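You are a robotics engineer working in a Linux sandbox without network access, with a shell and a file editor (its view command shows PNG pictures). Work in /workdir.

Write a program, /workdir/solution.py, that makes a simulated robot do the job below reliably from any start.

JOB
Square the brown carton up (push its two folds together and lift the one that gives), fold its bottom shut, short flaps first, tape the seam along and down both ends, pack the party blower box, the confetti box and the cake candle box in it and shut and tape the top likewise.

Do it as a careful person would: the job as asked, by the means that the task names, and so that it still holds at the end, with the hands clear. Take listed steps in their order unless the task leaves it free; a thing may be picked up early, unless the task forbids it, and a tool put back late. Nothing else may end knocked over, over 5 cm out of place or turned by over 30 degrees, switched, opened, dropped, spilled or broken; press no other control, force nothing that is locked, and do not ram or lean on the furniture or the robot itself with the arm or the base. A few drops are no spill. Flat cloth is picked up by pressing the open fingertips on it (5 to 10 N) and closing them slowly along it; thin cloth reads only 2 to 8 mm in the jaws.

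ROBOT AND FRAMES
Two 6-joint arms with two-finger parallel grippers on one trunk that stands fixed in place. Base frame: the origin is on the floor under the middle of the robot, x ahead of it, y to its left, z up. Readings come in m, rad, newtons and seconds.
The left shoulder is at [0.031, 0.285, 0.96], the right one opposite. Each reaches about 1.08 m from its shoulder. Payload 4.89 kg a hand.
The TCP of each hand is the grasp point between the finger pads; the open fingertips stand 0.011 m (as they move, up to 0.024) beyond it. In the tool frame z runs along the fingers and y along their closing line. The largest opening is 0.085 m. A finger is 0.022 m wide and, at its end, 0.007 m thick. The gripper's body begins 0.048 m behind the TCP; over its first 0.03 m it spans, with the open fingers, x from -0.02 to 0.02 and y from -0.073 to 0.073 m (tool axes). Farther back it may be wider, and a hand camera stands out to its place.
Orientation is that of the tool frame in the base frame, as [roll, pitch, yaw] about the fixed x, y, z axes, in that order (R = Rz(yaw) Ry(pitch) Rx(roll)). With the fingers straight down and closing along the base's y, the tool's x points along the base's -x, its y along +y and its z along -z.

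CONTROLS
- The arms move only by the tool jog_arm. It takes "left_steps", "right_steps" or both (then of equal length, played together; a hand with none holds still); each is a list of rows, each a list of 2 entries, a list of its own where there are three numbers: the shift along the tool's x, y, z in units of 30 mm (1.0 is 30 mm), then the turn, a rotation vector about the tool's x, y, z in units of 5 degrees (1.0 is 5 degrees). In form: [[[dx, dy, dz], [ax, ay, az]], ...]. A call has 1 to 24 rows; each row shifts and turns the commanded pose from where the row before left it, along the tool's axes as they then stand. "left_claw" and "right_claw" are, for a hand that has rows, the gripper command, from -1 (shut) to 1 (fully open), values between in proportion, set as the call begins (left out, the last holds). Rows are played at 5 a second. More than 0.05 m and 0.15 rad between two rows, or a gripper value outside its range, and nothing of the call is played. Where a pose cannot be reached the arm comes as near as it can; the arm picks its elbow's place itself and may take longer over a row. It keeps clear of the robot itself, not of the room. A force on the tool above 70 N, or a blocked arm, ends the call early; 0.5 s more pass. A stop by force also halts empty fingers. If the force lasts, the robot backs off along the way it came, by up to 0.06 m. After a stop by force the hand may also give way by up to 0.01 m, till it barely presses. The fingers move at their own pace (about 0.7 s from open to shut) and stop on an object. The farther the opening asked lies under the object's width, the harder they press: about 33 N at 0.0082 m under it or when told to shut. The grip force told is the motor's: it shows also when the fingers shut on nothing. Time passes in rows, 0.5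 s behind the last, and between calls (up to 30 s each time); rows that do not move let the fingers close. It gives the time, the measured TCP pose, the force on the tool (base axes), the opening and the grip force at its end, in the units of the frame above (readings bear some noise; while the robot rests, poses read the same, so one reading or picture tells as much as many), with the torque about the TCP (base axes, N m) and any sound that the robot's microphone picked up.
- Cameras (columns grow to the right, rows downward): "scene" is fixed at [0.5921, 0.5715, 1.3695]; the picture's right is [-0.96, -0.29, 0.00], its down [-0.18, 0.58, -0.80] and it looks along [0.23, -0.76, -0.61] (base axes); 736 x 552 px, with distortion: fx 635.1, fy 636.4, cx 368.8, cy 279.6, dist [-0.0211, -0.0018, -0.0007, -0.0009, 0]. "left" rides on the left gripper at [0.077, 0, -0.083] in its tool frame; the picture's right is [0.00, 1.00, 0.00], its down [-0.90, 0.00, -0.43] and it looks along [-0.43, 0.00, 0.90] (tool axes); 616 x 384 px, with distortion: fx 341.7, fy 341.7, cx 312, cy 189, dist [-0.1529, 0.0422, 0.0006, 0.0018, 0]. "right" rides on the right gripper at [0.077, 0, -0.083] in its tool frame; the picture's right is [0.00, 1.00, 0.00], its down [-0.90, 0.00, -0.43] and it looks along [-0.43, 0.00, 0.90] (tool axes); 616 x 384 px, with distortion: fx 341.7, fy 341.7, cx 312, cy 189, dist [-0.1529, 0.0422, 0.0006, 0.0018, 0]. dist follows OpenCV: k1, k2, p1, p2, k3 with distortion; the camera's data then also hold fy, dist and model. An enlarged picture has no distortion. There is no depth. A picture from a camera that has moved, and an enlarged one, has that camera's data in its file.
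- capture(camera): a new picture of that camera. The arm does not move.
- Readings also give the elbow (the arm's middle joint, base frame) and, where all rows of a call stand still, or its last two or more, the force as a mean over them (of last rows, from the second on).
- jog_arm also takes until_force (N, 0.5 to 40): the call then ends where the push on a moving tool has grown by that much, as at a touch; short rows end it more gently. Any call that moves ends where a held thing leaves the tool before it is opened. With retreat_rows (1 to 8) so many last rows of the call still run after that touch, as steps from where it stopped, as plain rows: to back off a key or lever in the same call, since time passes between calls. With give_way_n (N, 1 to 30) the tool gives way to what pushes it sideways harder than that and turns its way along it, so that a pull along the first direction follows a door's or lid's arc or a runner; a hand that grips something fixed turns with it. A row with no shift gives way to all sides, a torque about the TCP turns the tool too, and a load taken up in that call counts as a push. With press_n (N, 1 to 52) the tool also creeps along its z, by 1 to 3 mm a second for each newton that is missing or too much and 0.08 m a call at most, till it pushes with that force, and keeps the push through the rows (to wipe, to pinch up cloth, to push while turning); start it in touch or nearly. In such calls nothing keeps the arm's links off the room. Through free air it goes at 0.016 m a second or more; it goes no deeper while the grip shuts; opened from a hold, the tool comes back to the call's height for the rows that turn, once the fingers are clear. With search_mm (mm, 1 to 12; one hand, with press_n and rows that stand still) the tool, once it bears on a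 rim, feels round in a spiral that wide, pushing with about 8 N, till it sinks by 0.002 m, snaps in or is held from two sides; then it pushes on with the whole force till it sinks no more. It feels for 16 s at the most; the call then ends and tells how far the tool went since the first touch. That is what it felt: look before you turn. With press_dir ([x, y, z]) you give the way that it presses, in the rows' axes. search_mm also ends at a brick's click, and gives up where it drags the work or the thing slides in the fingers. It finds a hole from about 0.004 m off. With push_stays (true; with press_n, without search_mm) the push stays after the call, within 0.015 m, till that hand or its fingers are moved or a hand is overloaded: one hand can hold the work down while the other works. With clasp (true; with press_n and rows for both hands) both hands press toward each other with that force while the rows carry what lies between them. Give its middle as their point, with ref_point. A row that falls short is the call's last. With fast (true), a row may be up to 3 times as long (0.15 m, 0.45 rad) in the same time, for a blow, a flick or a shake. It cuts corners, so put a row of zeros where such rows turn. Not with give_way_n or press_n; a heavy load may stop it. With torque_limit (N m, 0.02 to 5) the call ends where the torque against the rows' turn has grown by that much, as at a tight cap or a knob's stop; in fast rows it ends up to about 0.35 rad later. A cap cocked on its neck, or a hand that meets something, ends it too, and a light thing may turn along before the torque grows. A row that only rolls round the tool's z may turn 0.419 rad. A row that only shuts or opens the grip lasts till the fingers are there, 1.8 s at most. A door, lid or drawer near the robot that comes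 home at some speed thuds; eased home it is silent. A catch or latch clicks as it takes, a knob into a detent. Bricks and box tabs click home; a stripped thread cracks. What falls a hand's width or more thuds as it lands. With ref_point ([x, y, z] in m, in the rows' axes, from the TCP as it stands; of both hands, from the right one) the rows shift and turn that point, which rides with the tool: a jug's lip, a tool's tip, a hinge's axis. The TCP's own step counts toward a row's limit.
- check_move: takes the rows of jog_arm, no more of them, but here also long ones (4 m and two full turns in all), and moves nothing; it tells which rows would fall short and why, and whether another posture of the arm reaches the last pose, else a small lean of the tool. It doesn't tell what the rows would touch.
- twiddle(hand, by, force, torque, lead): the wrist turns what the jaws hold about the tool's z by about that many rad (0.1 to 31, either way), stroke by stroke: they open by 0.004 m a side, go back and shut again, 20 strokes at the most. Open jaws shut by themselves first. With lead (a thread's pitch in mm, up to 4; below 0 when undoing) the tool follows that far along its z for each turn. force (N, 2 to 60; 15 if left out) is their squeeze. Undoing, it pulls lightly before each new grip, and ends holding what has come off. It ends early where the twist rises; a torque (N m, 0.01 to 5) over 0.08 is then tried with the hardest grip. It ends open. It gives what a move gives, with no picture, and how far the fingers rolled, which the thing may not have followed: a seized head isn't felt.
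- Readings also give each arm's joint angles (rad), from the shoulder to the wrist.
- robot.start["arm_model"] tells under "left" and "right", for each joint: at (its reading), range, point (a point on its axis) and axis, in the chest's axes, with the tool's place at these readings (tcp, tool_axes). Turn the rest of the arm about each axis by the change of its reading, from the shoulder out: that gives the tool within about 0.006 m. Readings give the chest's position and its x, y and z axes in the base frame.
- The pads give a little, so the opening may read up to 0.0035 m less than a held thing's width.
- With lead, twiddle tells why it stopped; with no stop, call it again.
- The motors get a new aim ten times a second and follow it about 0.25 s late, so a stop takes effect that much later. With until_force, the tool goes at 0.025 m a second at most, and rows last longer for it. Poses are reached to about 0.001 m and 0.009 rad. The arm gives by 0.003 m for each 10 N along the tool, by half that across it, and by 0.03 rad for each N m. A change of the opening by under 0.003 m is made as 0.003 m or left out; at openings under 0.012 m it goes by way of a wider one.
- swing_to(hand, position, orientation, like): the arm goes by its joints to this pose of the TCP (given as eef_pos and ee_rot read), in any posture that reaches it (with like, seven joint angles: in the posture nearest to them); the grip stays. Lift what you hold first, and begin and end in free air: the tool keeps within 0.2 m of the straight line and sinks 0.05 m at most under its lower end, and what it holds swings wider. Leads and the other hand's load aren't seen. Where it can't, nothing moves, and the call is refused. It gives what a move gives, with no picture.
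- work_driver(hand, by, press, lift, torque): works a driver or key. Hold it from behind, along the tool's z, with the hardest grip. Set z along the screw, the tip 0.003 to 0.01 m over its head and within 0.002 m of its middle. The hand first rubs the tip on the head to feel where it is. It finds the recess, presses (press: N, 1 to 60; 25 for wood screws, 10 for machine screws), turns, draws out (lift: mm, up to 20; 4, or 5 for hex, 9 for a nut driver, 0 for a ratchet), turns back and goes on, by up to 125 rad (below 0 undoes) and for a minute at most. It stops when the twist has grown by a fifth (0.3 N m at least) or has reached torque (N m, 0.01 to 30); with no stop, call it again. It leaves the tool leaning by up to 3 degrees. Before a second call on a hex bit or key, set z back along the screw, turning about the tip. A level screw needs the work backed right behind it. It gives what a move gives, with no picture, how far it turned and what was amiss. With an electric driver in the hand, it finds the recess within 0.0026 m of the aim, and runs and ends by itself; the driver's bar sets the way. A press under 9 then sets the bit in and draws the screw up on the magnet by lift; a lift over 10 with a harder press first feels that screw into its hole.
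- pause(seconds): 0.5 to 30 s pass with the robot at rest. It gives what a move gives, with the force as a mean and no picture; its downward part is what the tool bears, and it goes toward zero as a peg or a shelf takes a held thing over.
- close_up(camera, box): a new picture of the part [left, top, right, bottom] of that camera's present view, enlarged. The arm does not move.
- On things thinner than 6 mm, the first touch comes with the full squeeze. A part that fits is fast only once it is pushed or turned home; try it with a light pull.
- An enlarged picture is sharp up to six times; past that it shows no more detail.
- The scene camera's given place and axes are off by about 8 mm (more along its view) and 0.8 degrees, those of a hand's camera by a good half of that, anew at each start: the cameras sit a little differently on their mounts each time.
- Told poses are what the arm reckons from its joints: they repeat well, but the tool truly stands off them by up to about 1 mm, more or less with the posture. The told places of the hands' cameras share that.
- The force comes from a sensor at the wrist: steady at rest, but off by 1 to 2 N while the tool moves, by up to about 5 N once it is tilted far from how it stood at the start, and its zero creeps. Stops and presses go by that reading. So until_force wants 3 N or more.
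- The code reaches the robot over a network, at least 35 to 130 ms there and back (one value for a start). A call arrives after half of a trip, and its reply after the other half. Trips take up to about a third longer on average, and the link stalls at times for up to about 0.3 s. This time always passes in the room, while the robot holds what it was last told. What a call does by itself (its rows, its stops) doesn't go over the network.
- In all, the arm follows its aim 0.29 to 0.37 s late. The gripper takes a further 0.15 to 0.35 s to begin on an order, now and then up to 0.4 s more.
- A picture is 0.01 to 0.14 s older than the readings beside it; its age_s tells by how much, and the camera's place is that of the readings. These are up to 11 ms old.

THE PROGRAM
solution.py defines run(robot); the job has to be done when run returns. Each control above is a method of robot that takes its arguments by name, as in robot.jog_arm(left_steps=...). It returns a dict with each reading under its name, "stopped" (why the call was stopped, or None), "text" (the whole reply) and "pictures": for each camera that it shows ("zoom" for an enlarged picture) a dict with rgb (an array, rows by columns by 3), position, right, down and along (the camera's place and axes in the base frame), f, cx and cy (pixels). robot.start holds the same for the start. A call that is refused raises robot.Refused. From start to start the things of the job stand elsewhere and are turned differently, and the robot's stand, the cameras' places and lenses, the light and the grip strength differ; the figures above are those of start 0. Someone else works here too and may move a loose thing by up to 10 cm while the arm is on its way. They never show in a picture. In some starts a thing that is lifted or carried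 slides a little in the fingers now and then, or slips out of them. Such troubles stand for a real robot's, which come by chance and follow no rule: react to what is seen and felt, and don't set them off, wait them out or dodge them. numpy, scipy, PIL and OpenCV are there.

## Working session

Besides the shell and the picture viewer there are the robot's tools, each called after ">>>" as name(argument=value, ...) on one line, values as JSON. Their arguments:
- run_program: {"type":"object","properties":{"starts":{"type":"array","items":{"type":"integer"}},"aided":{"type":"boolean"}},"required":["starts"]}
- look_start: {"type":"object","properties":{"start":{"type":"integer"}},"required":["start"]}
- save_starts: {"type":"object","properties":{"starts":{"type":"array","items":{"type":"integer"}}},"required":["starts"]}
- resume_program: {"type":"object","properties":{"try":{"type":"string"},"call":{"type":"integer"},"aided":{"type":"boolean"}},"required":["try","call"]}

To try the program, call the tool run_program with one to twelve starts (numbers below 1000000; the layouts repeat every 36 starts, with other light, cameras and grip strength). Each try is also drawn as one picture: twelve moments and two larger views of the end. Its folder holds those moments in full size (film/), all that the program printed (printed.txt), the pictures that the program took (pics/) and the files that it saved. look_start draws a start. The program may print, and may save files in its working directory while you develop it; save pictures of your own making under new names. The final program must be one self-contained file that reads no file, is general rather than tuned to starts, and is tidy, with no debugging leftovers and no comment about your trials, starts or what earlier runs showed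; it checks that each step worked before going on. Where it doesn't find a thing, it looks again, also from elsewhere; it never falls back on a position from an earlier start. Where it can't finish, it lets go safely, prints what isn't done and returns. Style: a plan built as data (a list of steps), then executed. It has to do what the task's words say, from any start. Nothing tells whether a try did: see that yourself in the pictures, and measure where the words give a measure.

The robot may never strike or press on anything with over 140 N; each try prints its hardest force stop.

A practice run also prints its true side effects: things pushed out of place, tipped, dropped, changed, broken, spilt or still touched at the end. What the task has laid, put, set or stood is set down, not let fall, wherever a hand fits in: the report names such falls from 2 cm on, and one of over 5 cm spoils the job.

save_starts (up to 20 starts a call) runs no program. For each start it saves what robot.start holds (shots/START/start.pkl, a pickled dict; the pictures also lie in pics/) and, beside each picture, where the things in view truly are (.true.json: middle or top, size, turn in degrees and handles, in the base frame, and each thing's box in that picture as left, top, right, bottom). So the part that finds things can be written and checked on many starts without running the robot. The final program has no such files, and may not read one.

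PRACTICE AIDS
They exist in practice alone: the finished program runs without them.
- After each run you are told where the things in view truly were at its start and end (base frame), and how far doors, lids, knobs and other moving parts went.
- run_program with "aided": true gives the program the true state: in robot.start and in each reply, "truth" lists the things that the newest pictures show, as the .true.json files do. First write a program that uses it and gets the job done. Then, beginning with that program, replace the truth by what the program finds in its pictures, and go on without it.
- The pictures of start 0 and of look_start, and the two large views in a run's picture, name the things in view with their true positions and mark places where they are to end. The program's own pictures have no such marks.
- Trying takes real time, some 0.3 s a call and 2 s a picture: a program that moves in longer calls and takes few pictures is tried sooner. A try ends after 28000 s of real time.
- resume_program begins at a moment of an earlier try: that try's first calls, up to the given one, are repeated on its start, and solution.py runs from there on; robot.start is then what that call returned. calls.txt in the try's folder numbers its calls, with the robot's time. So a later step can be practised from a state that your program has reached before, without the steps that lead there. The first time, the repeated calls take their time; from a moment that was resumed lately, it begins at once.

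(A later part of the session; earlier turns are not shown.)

```bash
cd /workdir && ls src dev && wc -l src/*.py && cat src/a_geo.py src/b_motion.py
```

```text
dev:
aid.py
brief.sh
build.py
clasp.py
data.py
dr.py
dry.py
dry2.py
e1.py
ed.py
edges.json
edges.py
gunpath.py
gunsim.py
last.sh
lay2.py
lay3.py
layouts.py
lib0.py
lib1.py
log.sh
mont.py
old_long.py
old_stand.py
packsim.py
plan_view.py
reboxes.py
regun.py
reheld.py
resume.py
resume_look.py
revis.py
show.sh
src_052
src_060
src_064
src_066
src_067
tumblesim.py
vis.py
x1.py
x_cal.py
x_drop.py
x_ends.py
x_t.py
x_verbose.py
zm.sh

src:
a_geo.py
b_motion.py
c_world.py
d_vision.py
e_job.py
f_steps.py
g_main.py
  208 src/a_geo.py
  195 src/b_motion.py
  171 src/c_world.py
  401 src/d_vision.py
  156 src/e_job.py
  721 src/f_steps.py
   61 src/g_main.py
 1913 total
"""Square up a flat carton, close and tape its bottom, pack three boxes, close and tape its top.

Poses are 4 x 4 matrices in the base frame, lengths are in metres and angles in degrees.
"""
import re
from collections import Counter, namedtuple
from copy import copy
from dataclasses import dataclass, replace
from functools import partial
from itertools import compress, product

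import cv2
import numpy as np
from scipy.optimize import least_squares
from scipy.spatial.transform import Rotation

HANDS = ("left", "right")
UP = np.array([0.0, 0.0, 1.0])
TABLE = 0.74


class Trouble(Exception):
    """A move or a step did not come out as it should."""


# ---------------------------------------------------------------- geometry

def sin(angle):
    return np.sin(np.radians(angle))


def cos(angle):
    return np.cos(np.radians(angle))


def unit(vector):
    vector = np.asarray(vector, float)
    return vector / np.linalg.norm(vector, axis=-1, keepdims=True)


def wrap(angle, period=360.0):
    return (angle + period / 2) % period - period / 2


def pose_of(point=(0, 0, 0), axes=np.eye(3)):
    pose = np.eye(4)
    pose[:3, :3], pose[:3, 3] = axes, point
    return pose


def shift(x=0.0, y=0.0, z=0.0):
    return pose_of((x, y, z))


def turn(x=0.0, y=0.0, z=0.0):
    """The turn by a rotation vector."""
    return pose_of(axes=cv2.Rodrigues(np.radians([x, y, z]).astype(float))[0])


def flat_pose(x, y, heading, z=TABLE):
    return shift(x, y, z) @ turn(z=heading)


def heading_of(pose):
    return np.degrees(np.arctan2(pose[1, 0], pose[0, 0]))


def place_of(pose):
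    return pose[0, 3], pose[1, 3], heading_of(pose)


def inverse(pose):
    return pose_of(-pose[:3, :3].T @ pose[:3, 3], pose[:3, :3].T)


def apply(pose, points):
    return np.asarray(points, float) @ pose[:3, :3].T + pose[:3, 3]


def aim(point, along, side, tip=0.0):
    """The tool pose with its fingers along one way, its camera to one side and, so far ahead, this point."""
    z = unit(along)
    x = unit(np.asarray(side, float) - z * np.dot(side, z))
    return pose_of(np.asarray(point, float) - tip * z, np.column_stack([x, np.cross(z, x), z]))


def turn_between(a, b):
    return Rotation.from_matrix(a[:3, :3].T @ b[:3, :3]).as_rotvec(degrees=True)


def apart(a, b):
    """Distance and angle between two poses."""
    return np.linalg.norm(a[:3, 3] - b[:3, 3]), np.linalg.norm(turn_between(a, b))


def blend(a, b, share):
    return shift(*(b[:3, 3] - a[:3, 3]) * share) @ a @ turn(*turn_between(a, b) * share)


Block = namedtuple("Block", "pose half")
RING = np.array([(a, b, 0) for a, b in product(np.linspace(-1, 1, 13), repeat=2) if max(abs(a), abs(b)) == 1])


def distance_to(block, points):
    """Signed distance of points from a block."""
    over = np.abs(apply(inverse(block.pose), points)) - block.half
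    return np.linalg.norm(np.maximum(over, 0), axis=-1) + np.minimum(over.max(axis=-1), 0)


def footprint(block):
    """Points round a block's outline, just over the table."""
    return apply(block.pose, RING * block.half) * [1, 1, 0] + UP * (TABLE + 0.005)


def gap_between(a, b):
    return min(distance_to(a, footprint(b)).min(), distance_to(b, footprint(a)).min())


# ---------------------------------------------------------------- kinematics

SHOULDER = np.array([0.06, -0.42, 0.96])
UPPER_ARM, FOREARM, WRIST_SIDE, WRIST_OUT, HAND = 0.425, 0.392, 0.134, 0.1, 0.242
JOINT_LOW = np.array([-2.9, -1.6, 0.22, -1.1, 0.25, -3.02])
JOINT_HIGH = np.array([2.9, 1.9, 2.8, 4.7, 2.89, 3.02])
MIRROR = {"left": np.diag([1.0, -1.0, 1.0, 1.0]), "right": np.eye(4)}


def other_than(hand):
    return HANDS[1 - HANDS.index(hand)]


def fingertip(opening):
    """How far the fingertips stand beyond the TCP."""
    return 0.024 - 0.013 * (opening / 0.085) ** 2


def joints_for(hand, pose):
    """The six joint angles (rad) of a tool pose, or None where it is out of reach."""
    tool = MIRROR[hand] @ pose @ MIRROR[hand]
    x_tool, z_tool = tool[:3, 0], tool[:3, 2]
    wrist = tool[:3, 3] - HAND * z_tool - SHOULDER
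    radius = np.hypot(wrist[0], wrist[1])
    if radius < 0.25:
        return None
    pan = np.arctan2(wrist[1], wrist[0]) - np.arcsin(WRIST_SIDE / radius)
    out, side = np.array([np.cos(pan), np.sin(pan), 0]), np.array([-np.sin(pan), np.cos(pan), 0])
    pitch = np.arctan2(-z_tool @ out, -z_tool[2])
    link = np.cos(pitch) * out - np.sin(pitch) * UP
    far, high = (wrist - WRIST_OUT * link) @ out, (wrist - WRIST_OUT * link)[2]
    bend = (far ** 2 + high ** 2 - UPPER_ARM ** 2 - FOREARM ** 2) / (2 * UPPER_ARM * FOREARM)
    if abs(bend) > 1:
        return None
    elbow = np.arccos(bend)
    lift = np.arctan2(far, high) - np.arctan2(FOREARM * np.sin(elbow), UPPER_ARM + FOREARM * bend)
    roll = np.arctan2(np.cross(-link, x_tool) @ z_tool, -link @ x_tool)
    angles = np.array([pan, lift, elbow, lift + elbow - pitch, np.arccos(np.clip(z_tool @ side, -1, 1)), roll])
    return angles if np.all((angles > JOINT_LOW) & (angles < JOINT_HIGH)) else None


def arm_at(hand, angles):
    """The tool pose at these joint angles and the points along the arm from the shoulder to the wrist."""
    pan, lift, elbow, nod, swing, roll = angles
    out, side = np.array([np.cos(pan), np.sin(pan), 0]), np.array([-np.sin(pan), np.cos(pan), 0])
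    pitch = lift + elbow - nod
    upper = SHOULDER + UPPER_ARM * (np.sin(lift) * out + np.cos(lift) * UP)
    fore = upper + FOREARM * (np.sin(lift + elbow) * out + np.cos(lift + elbow) * UP)
    link = np.cos(pitch) * out - np.sin(pitch) * UP
    wrist = fore + WRIST_SIDE * side + WRIST_OUT * link
    z_tool = -(np.sin(pitch) * out + np.cos(pitch) * UP) * np.sin(swing) + side * np.cos(swing)
    x_tool = -link * np.cos(roll) - np.cross(z_tool, link) * np.sin(roll)
    tool = aim(wrist + HAND * z_tool, z_tool, x_tool)
    points = [SHOULDER + WRIST_SIDE * side, upper + WRIST_SIDE * side, upper, fore, fore + WRIST_SIDE * side, wrist]
    return MIRROR[hand] @ tool @ MIRROR[hand], apply(MIRROR[hand], points)


def reaches(hand, poses):
    """Whether the arm can follow these poses without a leap of its joints."""
    angles = [joints_for(hand, pose) for pose in poses]
    return all(q is not None for q in angles) and all(np.abs(a - b).max() < 2 for a, b in zip(angles, angles[1:]))


def balls(start, end, radius, count):
    return np.column_stack([np.linspace(start, end, count), np.full(count, radius)])


def moved_balls(pose, some):
    return np.column_stack([apply(pose, some[:, :3]), some[:, 3]])


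def gripper_balls(opening, fingers=True):
    """Balls (x, y, z, radius) that fill the gripper and its camera, in the tool frame."""
    tip, knuckle = fingertip(opening), 0.042 + 0.013 * min(1, opening / 0.05)
    parts = [balls((0, 0, -0.26), (0, 0, -0.11), 0.04, 6), balls((-0.04, 0, -0.11), (0.085, 0, -0.098), 0.018, 6)]
    for way in (1, -1):
        parts.append(balls((0, way * 0.02, -0.08), (0, way * knuckle, -0.062), 0.019, 3))
        parts.append(balls((0, way * (opening / 2 + 0.012), tip - 0.045), (0, way * (opening / 2 + 0.004), tip - 0.009), 0.009, 3 * fingers))
    return np.vstack(parts)


def arm_balls(hand, angles, carried):
    """Balls that fill the arm and what it carries, in the base frame."""
    tool, points = arm_at(hand, angles)
    links = zip(points, points[1:], (0.055, 0.058, 0.04, 0.042, 0.042), (7, 3, 9, 4, 3))
    return np.vstack([balls(*link) for link in links] + [moved_balls(tool, carried)])


def gap_of_balls(a, b):
    return (np.linalg.norm(a[:, None, :3] - b[None, :, :3], axis=2) - a[:, None, 3] - b[None, :, 3]).min()


# ---------------------------------------------------------------- motion

REST = {"left": aim((0.48, 0.30, 1.12), -UP, (-1, 0, 0)), "right": aim((0.48, -0.50, 1.12), -UP, (-1, 0, 0))}


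def rows_along(poses):
    return [[((inverse(a) @ b)[:3, 3] / 0.03).tolist(), (turn_between(a, b) / 5).tolist()] for a, b in zip(poses, poses[1:])]


class Arms:
    """Both arms: paths of poses, moves through free air, pushes and grips."""

    def __init__(self, robot, obstacles):
        self.robot, self.obstacles, self.reading = robot, obstacles, robot.start
        self.aimed = {hand: self.pose(hand) for hand in HANDS}
        self.holding = {}
        self.load = {hand: np.zeros((0, 4)) for hand in HANDS}

    def pose(self, hand):
        return pose_of(self.reading[hand + "_eef_pos"], Rotation.from_euler("xyz", self.reading[hand + "_ee_rot"]).as_matrix())

    def force(self, hand):
        return np.array(self.reading[hand + "_wrist_force"], float)

    def opening(self, hand):
        return self.reading[hand + "_grip_width"]

    def joints(self, hand):
        return np.array(self.reading[hand + "_joint angles"], float)[[0, 1, 3, 4, 5, 6]]

    def carried(self, hand):
        return np.vstack([gripper_balls(self.opening(hand)), self.load[hand]])

    def forget_aims(self):
        self.aimed = {hand: self.pose(hand) for hand in HANDS}

    def follow(self, step=0.03, swing=7.0, rest=0, grips=None, until=None, **paths):
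        """Takes the hands through their poses, side by side. Returns whether a touch ended it."""
        paths = {hand: path if isinstance(path, list) else [path] for hand, path in paths.items()}
        dense = {hand: [self.aimed[hand]] for hand in paths}
        for goals in zip(*paths.values()):
            spans = np.array([apart(dense[hand][-1], goal) for hand, goal in zip(paths, goals)]) / (step, swing)
            count = max(1, int(np.ceil(spans.max() - 1e-6)))
            for hand, goal in zip(paths, goals):
                start = dense[hand][-1]
                dense[hand] += [blend(start, goal, (k + 1) / count) for k in range(count)]
        ahead = {hand: poses[1:] + [poses[-1]] * rest for hand, poses in dense.items()}
        options = {hand + "_claw": float(np.clip(width / 0.0425 - 1, -1, 1)) for hand, width in (grips or {}).items()}
        if until:
            options["until_force"] = until
        while any(ahead.values()):
            played = self.play({hand: poses[:24] for hand, poses in ahead.items()}, options)
            if played is None:
                return True
            ahead = {hand: poses[played:] for hand, poses in ahead.items()}
        return False

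    def play(self, paths, options):
        """One call of the robot. Returns how many rows are done with, or None after a touch."""
        rows = {hand + "_steps": rows_along([self.aimed[hand]] + poses) for hand, poses in paths.items()}
        try:
            self.reading = self.robot.jog_arm(**rows, **options)
        except self.robot.Refused as refusal:
            raise Trouble(f"a move was refused: {refusal}") from refusal
        stop = self.reading["stopped"]
        left = re.search(r"row (\d+) \((\w+) hand\): the held thing left", stop or "")
        for hand, (what, least) in list(self.holding.items()):
            if self.opening(hand) < least or (left and left[2] == hand):
                self.note_empty(hand)
                raise Trouble(f"{what} has slipped out of the fingers")
        if not stop and "short" not in self.reading["text"]:
            self.aimed.update({hand: poses[-1] for hand, poses in paths.items()})
            return len(next(iter(paths.values())))
        self.forget_aims()
        if stop and "as much as was asked" in stop:
            return None
        if left:
            return max(1, int(left[1]) - 2)
        raise Trouble(f"a move ended early: {stop or 'out of reach'}")

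    def approach(self, newtons=12, **paths):
        """Goes the last stretch toward a thing, ready to stop."""
        if self.follow(step=0.02, until=newtons, **paths):
            raise Trouble("a hand has met something on its way in")

    def nudge(self, step=0.03, **shifts):
        self.follow(step=step, **{hand: shift(*way) @ self.aimed[hand] for hand, way in shifts.items()})

    def grip(self, **widths):
        self.follow(rest=4, grips=widths, **{hand: self.aimed[hand] for hand in widths})

    def take(self, hand, width, least, most, what):
        """Closes the fingers to that width and checks that the thing is between them."""
        self.grip(**{hand: width})
        found = self.opening(hand)
        if not least < found < most:
            self.grip(**{hand: found + 0.025})
            raise Trouble(f"{what} was not between the fingers, which read {found:.3f} m")
        self.holding[hand] = (what, least)

    def note_empty(self, hand):
        self.holding.pop(hand, None)
        self.load[hand] = np.zeros((0, 4))

    def release(self, hand, width):
        self.note_empty(hand)
        self.grip(**{hand: width})

    def push(self, newtons, within, give=0.0004, zero=None, **ways):
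        """Advances hands along their ways till each bears with that force, or keeps on bearing with most of it; give is in m per newton."""
        zero = zero or {hand: self.force(hand) for hand in ways}
        gone, nearly = dict.fromkeys(ways, 0.0), 0
        while max(gone.values()) < within:
            lack = {hand: newtons + (self.force(hand) - zero[hand]) @ way for hand, way in ways.items()}
            nearly += max(lack.values()) < 0.45 * newtons
            if max(lack.values()) < 0.15 * newtons or nearly > 4:
                return
            strides = {hand: float(np.clip(lack[hand] * give, 0, 0.007)) for hand in ways}
            self.follow(step=0.004, rest=1, **{hand: shift(*way * strides[hand]) @ self.aimed[hand] for hand, way in ways.items()})
            gone = {hand: gone[hand] + strides[hand] for hand in ways}
        raise Trouble("a push met nothing")

    def gaps(self, hand, postures):
        """The least gaps between the arm in these postures and the room, and between it and the other arm."""
        other = other_than(hand)
        beside, carried = arm_balls(other, self.joints(other), self.carried(other)), self.carried(hand)
        own = np.vstack([arm_balls(hand, angles, carried) for angles in postures])
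        room = min((distance_to(block, own[:, :3]) - own[:, 3]).min() for block in self.obstacles())
        return room, gap_of_balls(own, beside) - 0.01

    def fits(self, hand, pose, gap=0.02):
        angles = joints_for(hand, pose)
        return angles is not None and min(self.gaps(hand, [angles])) > gap

    def allowed(self, hand, postures):
        """Whether the robot itself finds the arm clear of the other one along this way."""
        picks = np.unique(np.linspace(0, len(postures) - 1, 24).round().astype(int))
        rows = rows_along([self.aimed[hand]] + [arm_at(hand, postures[pick])[0] for pick in picks])
        try:
            return "short" not in self.robot.check_move(**{hand + "_steps": rows})["text"]
        except self.robot.Refused:
            return False

    def way_to(self, hand, goal):
        """Joint angles along a clear way: the straight one, or else a higher one or one by the arm's own side."""
        start, end = self.joints(hand), joints_for(hand, goal)
        if end is None:
            raise Trouble(f"the {hand} hand cannot reach where it has to go")
        wanted = min(0.035, min(self.gaps(hand, [start, end])) - 0.004)
        middle = REST[hand][:3, 3] + (0.05, 0, 0.1)

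        def raised(pose, lift, share, nearer=0.0):
            return joints_for(hand, shift(*(-nearer, 0, lift) + share * (middle - pose[:3, 3])) @ pose)

        tight, detours = [], ((0, 0), (0.06, 0), (0.12, 0.15), (0.15, 0.4), (0, 0.4), (0.1, 0.8), (0.12, 0, 0.04))
        for a, b in sorted(product(range(len(detours)), repeat=2), key=sum):
            stops = [start, raised(self.pose(hand), *detours[a]) if a else start, raised(goal, *detours[b]), end]
            if any(stop is None for stop in stops):
                continue
            way = np.vstack([np.linspace(p, q, 2 + int(np.abs(q - p).max() / 0.1))[1:] for p, q in zip(stops, stops[1:])])
            room, between = self.gaps(hand, way)
            if min(room, between) < wanted:
                tight.append((min(room, between), between, way))
            elif between > 0.1 or self.allowed(hand, way):
                return way
        for gap, between, way in sorted(tight, key=lambda found: -found[0])[:6]:
            if gap > min(wanted, 0.0) and (between > 0.1 or self.allowed(hand, way)):
                return way
        raise Trouble(f"the {hand} hand has no clear way")

    def travel(self, hand, goal, grip=None):
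        """Goes through free air by the joints."""
        poses, kept = [arm_at(hand, angles)[0] for angles in self.way_to(hand, goal)], [self.aimed[hand]]
        for pose, after in zip(poses, poses[1:]):
            far, angle = apart(kept[-1], after)
            if far > 0.04 or angle > 8:
                kept.append(pose)
        self.follow(step=0.045, swing=8.3, grips=None if grip is None else {hand: grip}, **{hand: kept[1:] + [goal]})

    def back_off(self, hand):
        """Draws the hand back along its fingers and then up, till it is clear of the things."""
        way = [self.pose(hand)]
        for stride in [-0.02 * way[0][:3, 2]] * 2 + [0.03 * UP] * 8:
            here, further = joints_for(hand, way[-1]), shift(*stride) @ way[-1]
            if here is None or self.gaps(hand, [here])[0] > 0.02 or joints_for(hand, further) is None:
                break
            way.append(further)
        self.follow(step=0.02, **{hand: way})

    def retire(self, *hands):
        for hand in hands:
            if apart(self.aimed[hand], REST[hand])[0] > 0.01:
                self.travel(hand, REST[hand])
```

```bash
cd /workdir && cat src/c_world.py src/e_job.py src/g_main.py
```

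```text
# ---------------------------------------------------------------- the things

LONG, SHORT, WALL, FLAP, CARD = 0.223, 0.153, 0.101, 0.076, 0.0035
FRONT, LEFT, BACK, RIGHT = range(4)
BOXES = {"party blower box": (0.12, 0.05, 0.035), "confetti box": (0.08, 0.052, 0.032),
         "cake candle box": (0.09, 0.045, 0.024)}
BOX_RESTS = FLAT, ON_SIDE, ON_END = turn(), turn(x=90), turn(y=-90)
LEAST_TILT = 15
BOARD = (0.17, 0.28, 0.011)
TABLE_CORNER = 0.07

# The tape gun's frame lies in its roller, with x from the handle to the roller and y toward the roll.
GUN_HEIGHT, ROLLER, ROLL = 0.029, 0.012, 0.0535
GUN_MIDDLE, GUN_HOLD = np.array([-0.13, 0.05, 0]), shift(-0.195, 0.033)
GUN_GRIP = GUN_HOLD @ turn(y=-45) @ turn(x=180)
GUN_BALLS = np.vstack([balls((-0.28, 0.033, 0), (-0.16, 0.033, 0), 0.018, 5), balls((-0.06, 0.02, 0), (-0.005, 0.005, 0), 0.03, 3),
                       [(-0.1035, 0.059, 0, 0.058)]])


@dataclass(frozen=True)
class Carton:
    """The carton as a tube of four walls, with the flaps of the end that is being worked on.

    Its frame lies on the table under its middle, with y along the long walls. Standing, the end that
    is worked on is on top; lying, it points along -x and the back wall is the roof.
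    """
    x: float
    y: float
    heading: float
    corner: float = 2.0
    flaps: tuple = (0.0, 0.0, 0.0, 0.0)
    lying: bool = True
    sealed: bool = False

    @property
    def frame(self):
        return flat_pose(self.x, self.y, self.heading)

    @property
    def half_depth(self):
        return SHORT / 2 * sin(self.corner)

    @property
    def skew(self):
        """How far the front wall's middle lies to the left of the carton's."""
        return SHORT / 2 * cos(self.corner)

    @property
    def middle(self):
        return self.half_depth + CARD / 2 if self.lying else WALL / 2 + (CARD if self.sealed else FLAP)

    @property
    def rim(self):
        return self.middle + WALL / 2

    @property
    def body(self):
        """The frame in the middle of the tube, with z out of the end that is worked on."""
        return self.frame @ shift(z=self.middle) @ turn(y=-90 * self.lying)

    @property
    def block(self):
        ahead = WALL / 2 + FLAP * max(0.0, cos(min(np.abs(self.flaps))))
        behind = WALL / 2 + (CARD if self.sealed else FLAP)
        flare = FLAP * max(0.0, sin(-min(self.flaps)))
        half = np.array([self.half_depth + CARD + flare, LONG / 2 + abs(self.skew), (ahead + behind) / 2])
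        return Block(self.body @ shift(z=(ahead - behind) / 2), half)

    def plates(self):
        """The walls and the flaps as thin blocks: x along the rim, y out of the carton, z away from the hinge."""
        plates, depth, skew = [], self.half_depth, self.skew
        walls = (((-depth, skew), 90, LONG), ((0, LONG / 2), self.corner - 90, SHORT),
                 ((depth, -skew), -90, LONG), ((0, -LONG / 2), self.corner + 90, SHORT))
        for ((x, y), heading, width), fold in zip(walls, self.flaps):
            wall, hinge = self.body @ shift(x, y) @ turn(z=heading), WALL / 2 - (CARD if width == SHORT else 0)
            plates.append(Block(wall, np.array([width / 2, CARD / 2, hinge])))
            flap = np.array([width / 2 - (0.004 if width == SHORT else 0.002), CARD / 2, FLAP / 2])
            plates.append(Block(wall @ shift(z=hinge) @ turn(x=fold) @ shift(z=FLAP / 2), flap))
            plates.append(Block(wall @ shift(z=-hinge) @ turn(x=180 - 90 * self.sealed) @ shift(z=FLAP / 2), flap))
        return plates

    def at(self, frame, **changes):
        return replace(self, x=frame[0, 3], y=frame[1, 3], heading=heading_of(frame), **changes)


def gun_blocks(gun):
    return [Block(gun @ shift(-0.075, 0.05), np.array([0.088, 0.0625, GUN_HEIGHT])),
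            Block(gun @ shift(-0.225, 0.033), np.array([0.07, 0.014, 0.018]))]


def box_block(name, pose):
    return Block(pose, np.array(BOXES[name]) / 2)


def rest_of(pose):
    return max(BOX_RESTS, key=lambda rest: (pose @ inverse(rest))[2, 2])


def as_it_lies(name, pose):
    """A box's frame with z out of the face that is on top, and its length, width and height in that frame."""
    rest = rest_of(pose)
    return pose @ inverse(rest), *np.abs(rest[:3, :3] @ BOXES[name])


class World:
    """Where the things were last seen."""

    def __init__(self):
        self.edge = self.left_end = self.board = self.gun = self.gun_home = self.carton = None
        self.other_states = []
        self.boxes = {}
        self.packed = []
        self.handled = set()
        self.failed_grips = []
        self.held = set()

    @property
    def stack(self):
        """How high the packed boxes stand over the table."""
        return CARD + 0.001 + sum(BOXES[name][2] for name in self.packed)

    @property
    def table(self):
        return Block(shift((self.edge or 0.5) + 0.4, 0, TABLE - 0.05), np.array([0.4, 1.0, 0.05]))

    def in_carton(self, pose):
        return self.carton.sealed and bool(np.all(np.abs(apply(inverse(self.carton.frame), pose[:3, 3])[:2]) < (SHORT / 2, LONG / 2)))

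    def inside_table(self, points):
        """How far these points keep from the table's near edge, its left end and the round corner between them."""
        beyond = np.maximum([self.edge + TABLE_CORNER - points[:, 0], points[:, 1] + TABLE_CORNER - self.left_end], 0)
        return TABLE_CORNER - np.hypot(*beyond).max()

    def floor_under(self, pose):
        """How high over the table a box rests at that place."""
        if self.in_carton(pose):
            return self.stack if abs(apply(inverse(self.carton.frame), pose[:3, 3])[1]) < 0.035 else CARD
        return BOARD[2] * np.all(np.abs(apply(inverse(self.board), pose[:3, 3])[:2]) < np.array(BOARD[:2]) / 2)

    def settled(self, name, pose):
        """A box's pose made level, and set on what is under it, where it is nearly so."""
        frame, _, _, height = as_it_lies(name, pose)
        if frame[2, 2] < cos(LEAST_TILT):
            return pose
        rested = TABLE + self.floor_under(pose) + height / 2
        return flat_pose(*place_of(frame), rested if abs(pose[2, 3] - rested) < 0.012 else pose[2, 3]) @ inverse(frame) @ pose

    def boxes_besides(self, name):
        return [box_block(other, pose) for other, pose in self.boxes.items() if other != name]

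    def around(self, name):
        """What a hand may meet on its way to that thing: the carton, the stack in it and the other boxes."""
        stack = Block(self.carton.frame @ shift(z=self.stack / 2), np.array([0.06, 0.026, self.stack / 2]))
        return self.carton.plates() + [stack] * bool(self.packed) + self.boxes_besides(name)

    def left_things(self):
        blocks = [box_block(name, pose) for name, pose in self.boxes.items() if name not in self.held]
        return blocks + ([] if self.board is None else [Block(self.board, np.array(BOARD) / 2)])

    def right_things(self):
        return [] if self.gun is None or "gun" in self.held else gun_blocks(self.gun)

    def obstacles(self):
        """The table, the strip behind the work where other things stand, the robot's stand and the things of the job."""
        blocks = [self.table, Block(shift(max(self.edge or 0.5, 0.57) + 0.62, 0, TABLE + 0.1), np.array([0.2, 0.6, 0.1])),
                  Block(shift(0.02, 0, 0.4), np.array([0.19, 0.56, 0.41]))]
        if self.carton is not None and "carton" not in self.held:
            blocks += [state.block for state in (self.carton, *self.other_states)]
        return blocks + self.left_things() + self.right_things()


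# ---------------------------------------------------------------- looking

CAMERA = pose_of((0.077, 0, -0.083), np.column_stack([(0, 1, 0), unit((-0.903, 0, -0.43)), unit((-0.43, 0, 0.903))]))
# Two rounds of views over the table: hand, target, and azimuth and elevation of the camera from there.
SURVEYS = ([("left", (0.80, 0.17), 180, 72), ("left", (0.80, 0.05), 115, 58), ("left", (0.80, 0.10), -125, 62),
            ("right", (0.78, -0.48), 180, 72), ("right", (0.80, -0.10), -150, 66), ("right", (0.78, -0.28), -105, 56),
            ("right", (0.78, -0.33), 125, 62)],
           [("left", (0.70, 0.20), 140, 78), ("left", (0.74, -0.05), 75, 66), ("left", (0.72, -0.20), 150, 84),
            ("right", (0.72, -0.22), -130, 84), ("right", (0.72, -0.58), -140, 70), ("right", (0.86, -0.52), 150, 60)])
FLAT_CARTON = Carton(0.8, -0.2, 0.0)
LEAST_SHARE, LEAST_MATCH = 0.56, 0.2


def view_pose(target, azimuth, elevation, distance):
    """The tool pose whose camera sees the target from there, clear of the fingers."""
    out = np.array([cos(azimuth), sin(azimuth), 0])
    along = -out * cos(elevation - 5) - UP * sin(elevation - 5)
    right = np.cross(out, UP)
    eye = np.asarray(target) + distance * (out * cos(elevation) + UP * sin(elevation))
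    return pose_of(eye, np.column_stack([right, np.cross(along, right), along])) @ inverse(CAMERA)


class Job:
    """What the steps share: the arms, the cameras and what is known of the things."""

    def __init__(self, robot):
        self.robot, self.world = robot, World()
        self.arms = Arms(robot, self.world.obstacles)
        self.mounts = dict.fromkeys(HANDS, TOLD_MOUNT)
        self.swatches = {hand: [] for hand in HANDS}
        self.put_down = self.gauge = None
        self.survey_turn = 0

    def view(self, hand):
        picture = self.robot.capture(camera=hand)["pictures"][hand]
        return View(picture, self.swatches[hand]).remounted(self.mounts[hand].error)

    def look(self, hand, target, azimuth, elevation, distance):
        """A list with the view of the target from there, or from as near there as the arm gets; empty if it gets nowhere near."""
        offsets = sorted(product((0, 15, -15, 30, -30, 50, -50), (0, 10, -10, 20), (0, 0.06)), key=lambda o: abs(o[0]) + 1.5 * abs(o[1]) + 300 * o[2])
        for round_, up, away in offsets:
            pose = view_pose(target, azimuth + round_, min(88, elevation + up), distance + away)
            if self.arms.fits(hand, pose, 0.03):
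                self.arms.travel(hand, pose, grip=0.085)
                return [self.view(hand)]
        return []

    def survey(self):
        """Finds all the things of the job, from a second round of views if one is missing, and from other sides after a failure."""
        views = {hand: [] for hand in HANDS}
        for places in SURVEYS:
            for hand, (x, y), azimuth, elevation in places:
                self.arms.retire(other_than(hand))
                views[hand] += self.look(hand, (x, y, TABLE), azimuth + self.survey_turn, elevation, 0.48)
            missing = self.find_things(views["left"], views["right"])
            if missing is None:
                for name in self.world.handled:
                    self.study_box(name)
                self.survey_turn = 0
                return
        self.survey_turn = wrap(self.survey_turn + 25, 90)
        raise Trouble(f"the {missing} is not to be seen")

    def find_things(self, left, right):
        """Notes where these views show the things. Returns the name of the first that they do not show."""
        world = self.world
        states = [world.carton or FLAT_CARTON] + world.other_states
        starts = [(x, y, states[0].heading + turned) for x, y in blobs(right, "carton", TABLE + states[0].middle) for turned in (-30, 0, 30)]
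        if not self.note_carton(right, states, starts):
            return "carton"
        right = [view.remounted(self.mounts["right"].error) for view in right]
        views = [view.screened(world.carton.plates()) for view in left + right]
        if world.edge is None:
            world.edge, world.left_end = find_table(views)
        gun = search(right, "gun", GUN_RESTS, period=360, aheads=(-0.02, 0.1))
        boxes = {name: search(views, name, [shift(z=BOARD[2] + BOXES[name][2] / 2)]) for name in BOXES if name not in world.packed}
        for name, fit in {"gun": gun, **boxes}.items():
            if fit.match < LEAST_MATCH:
                return name
        near = [fit.thing for fit in boxes.values()] + ([] if world.board is None else [world.board])
        board = find_resting(views, "board", [shift(z=BOARD[2] / 2)], all_ways(pose[:2, 3] for pose in near))
        if board.match < LEAST_MATCH:
            return "board"
        world.gun, world.board = gun.thing, board.thing
        for name, fit in boxes.items():
            flat = shift(z=world.floor_under(fit.thing) + BOXES[name][2] / 2)
            world.boxes[name] = find_resting(views, name, [flat], [place_of(fit.thing)]).thing
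        return None

    def note_carton(self, views, states, starts=()):
        """Takes the carton to be in the state that these views of the right hand bear out best, if they bear out any."""
        carton, mount, share = max((find_carton(views, state, self.mounts["right"], starts) for state in states), key=lambda found: found[2])
        if share > LEAST_SHARE:
            self.world.carton, self.world.other_states, self.mounts["right"] = carton, [], mount
        return share > LEAST_SHARE

    def see_carton(self, guess, *other_states, keep_left=False):
        """Finds the carton, which should be as guessed but may be in one of the other states. Returns the views."""
        self.world.carton, self.world.other_states = guess, list(other_states)
        if not keep_left:
            self.arms.retire("left")
        sides = ((-175, 60), (-110, 55)) if guess.lying else ((guess.heading - 125, 52), (guess.heading + 170, 62))
        for round_, up, away in ((0, 0, 0), (-20, 8, 0.07)):
            views = [view for azimuth, elevation in sides
                     for view in self.look("right", guess.block.pose[:3, 3], azimuth + round_, elevation + up, (0.48 if guess.lying else 0.44) + away)]
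            if views and self.note_carton(views, [guess, *other_states]):
                return views
        raise Trouble("the carton is not as it should be")

    def see_gun(self):
        """Takes a closer look at the tape gun on the table."""
        last = self.world.gun @ shift(*GUN_MIDDLE)
        views = self.look("right", apply(self.world.gun, (-0.185, 0.04, 0)), 180, 76, 0.38)
        fit = find_resting(views, "gun", GUN_RESTS, [place_of(last)])
        if fit.match < LEAST_MATCH or apart(last, fit.thing @ shift(*GUN_MIDDLE))[0] > 0.04:
            raise Trouble("the tape gun is not where it should be")
        self.world.gun = fit.thing

    def see_box(self, hand, name):
        """Takes a closer look at a box from where the hand hovers over it."""
        last = self.world.boxes[name]
        place = place_of(as_it_lies(name, last)[0])
        fit = find_resting([self.view(hand)], name, [inverse(flat_pose(*place)) @ last], [place])
        if fit.match < LEAST_MATCH or apart(last, fit.thing)[0] > 0.022:
            raise Trouble(f"the {name} is not where it should be")
        self.world.boxes[name] = fit.thing

    def study_box(self, name):
        """Looks from several sides at a box that may have tumbled."""
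        world, views = self.world, []
        near = world.boxes[name][:3, 3]
        for hand, azimuth in (("right", -165), ("right", -95), ("left", 95), ("left", 165)):
            self.arms.retire(other_than(hand))
            views += self.look(hand, near, azimuth, 72 if world.in_carton(world.boxes[name]) else 58, 0.36)
        fit = find_tumbled(views, name, near, world.carton.plates())
        if fit.match < LEAST_MATCH:
            raise Trouble(f"it is not to be seen how the {name} lies")
        world.boxes[name] = world.settled(name, fit.thing)

    def gauge_gun(self):
        """Notes how the gun that has just been gripped shows in the hand."""
        view, gun = self.view("right"), self.arms.pose("right") @ inverse(GUN_GRIP)
        self.gauge = gun_gauge(view, gun, gun_marks(view, gun))
        if abs(self.gauge[-1] - HANDLE_FRONT) > 0.009:
            raise Trouble("the tape gun's handle is not gripped at the right place")

    def grip_on_gun(self, most_swivel):
        """The hand's pose in the held gun's frame, with any slide since it was gripped."""
        gripped = inverse(GUN_GRIP)
        in_hand, miss = slid_gun(self.view("right"), self.arms.pose("right"), gripped, self.gauge)
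        far, angle = apart(gripped, in_hand)
        if miss > 0.0015 or angle > most_swivel:
            raise Trouble("the tape gun has swivelled in the fingers")
        return inverse(in_hand) if far > 0.005 else GUN_GRIP


# ---------------------------------------------------------------- the plan

# After a setback the robot lets go, looks at everything afresh and goes on from so many steps back.
Step = namedtuple("Step", "name act back", defaults=[0])
MOST_SETBACKS = 8


def shutting(end):
    return [Step(f"fold the {end}'s short flaps", fold_short_flaps),
            Step(f"fold the {end}'s long flaps", fold_long_flaps),
            Step(f"tape the {end}", tape_seam),
            Step(f"put the tape gun back after the {end}", put_gun_back),
            Step(f"check the {end}'s tape", check_tape, back=2)]


PLAN = [
    Step("lay the flat carton ready", lay_ready),
    Step("square the carton up", square_up, back=1),
    Step("stand it up, bottom on top", stand_up),
    Step("make it stay square", true_up, back=1),
    *shutting("bottom"),
    Step("tip the carton on its side", tip_over),
    Step("stand it on its bottom", stand_up),
    Step("spread the long flaps", spread_long_flaps),
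    *(Step("pack the " + name, partial(pack, name=name)) for name in BOXES),
    *shutting("top"),
    Step("take the hands away", lambda job: job.arms.retire(*HANDS)),
]


def make_safe(job):
    """Returns whether the hands could be emptied and taken away."""
    for _ in range(3):
        try:
            let_go(job)
            return True
        except Exception as trouble:
            print(f"While letting go: {trouble}.")
    return False


def run(robot):
    job, number, setbacks, unsure = Job(robot), 0, Counter(), True
    while number < len(PLAN):
        step = PLAN[number]
        try:
            if unsure:
                job.survey()
            job.note(step.name)
            step.act(job)
            number, unsure = number + 1, False
        except Exception as trouble:
            print(f"Setback while trying to {step.name}: {trouble}.")
            setbacks[step.name] += 1
            if not make_safe(job) or setbacks[step.name] > MOST_SETBACKS:
                print("Not done: " + "; ".join(rest.name for rest in PLAN[number:]) + ".")
                return
            number, unsure = number - step.back, True
    print("The carton is packed and taped.")
```

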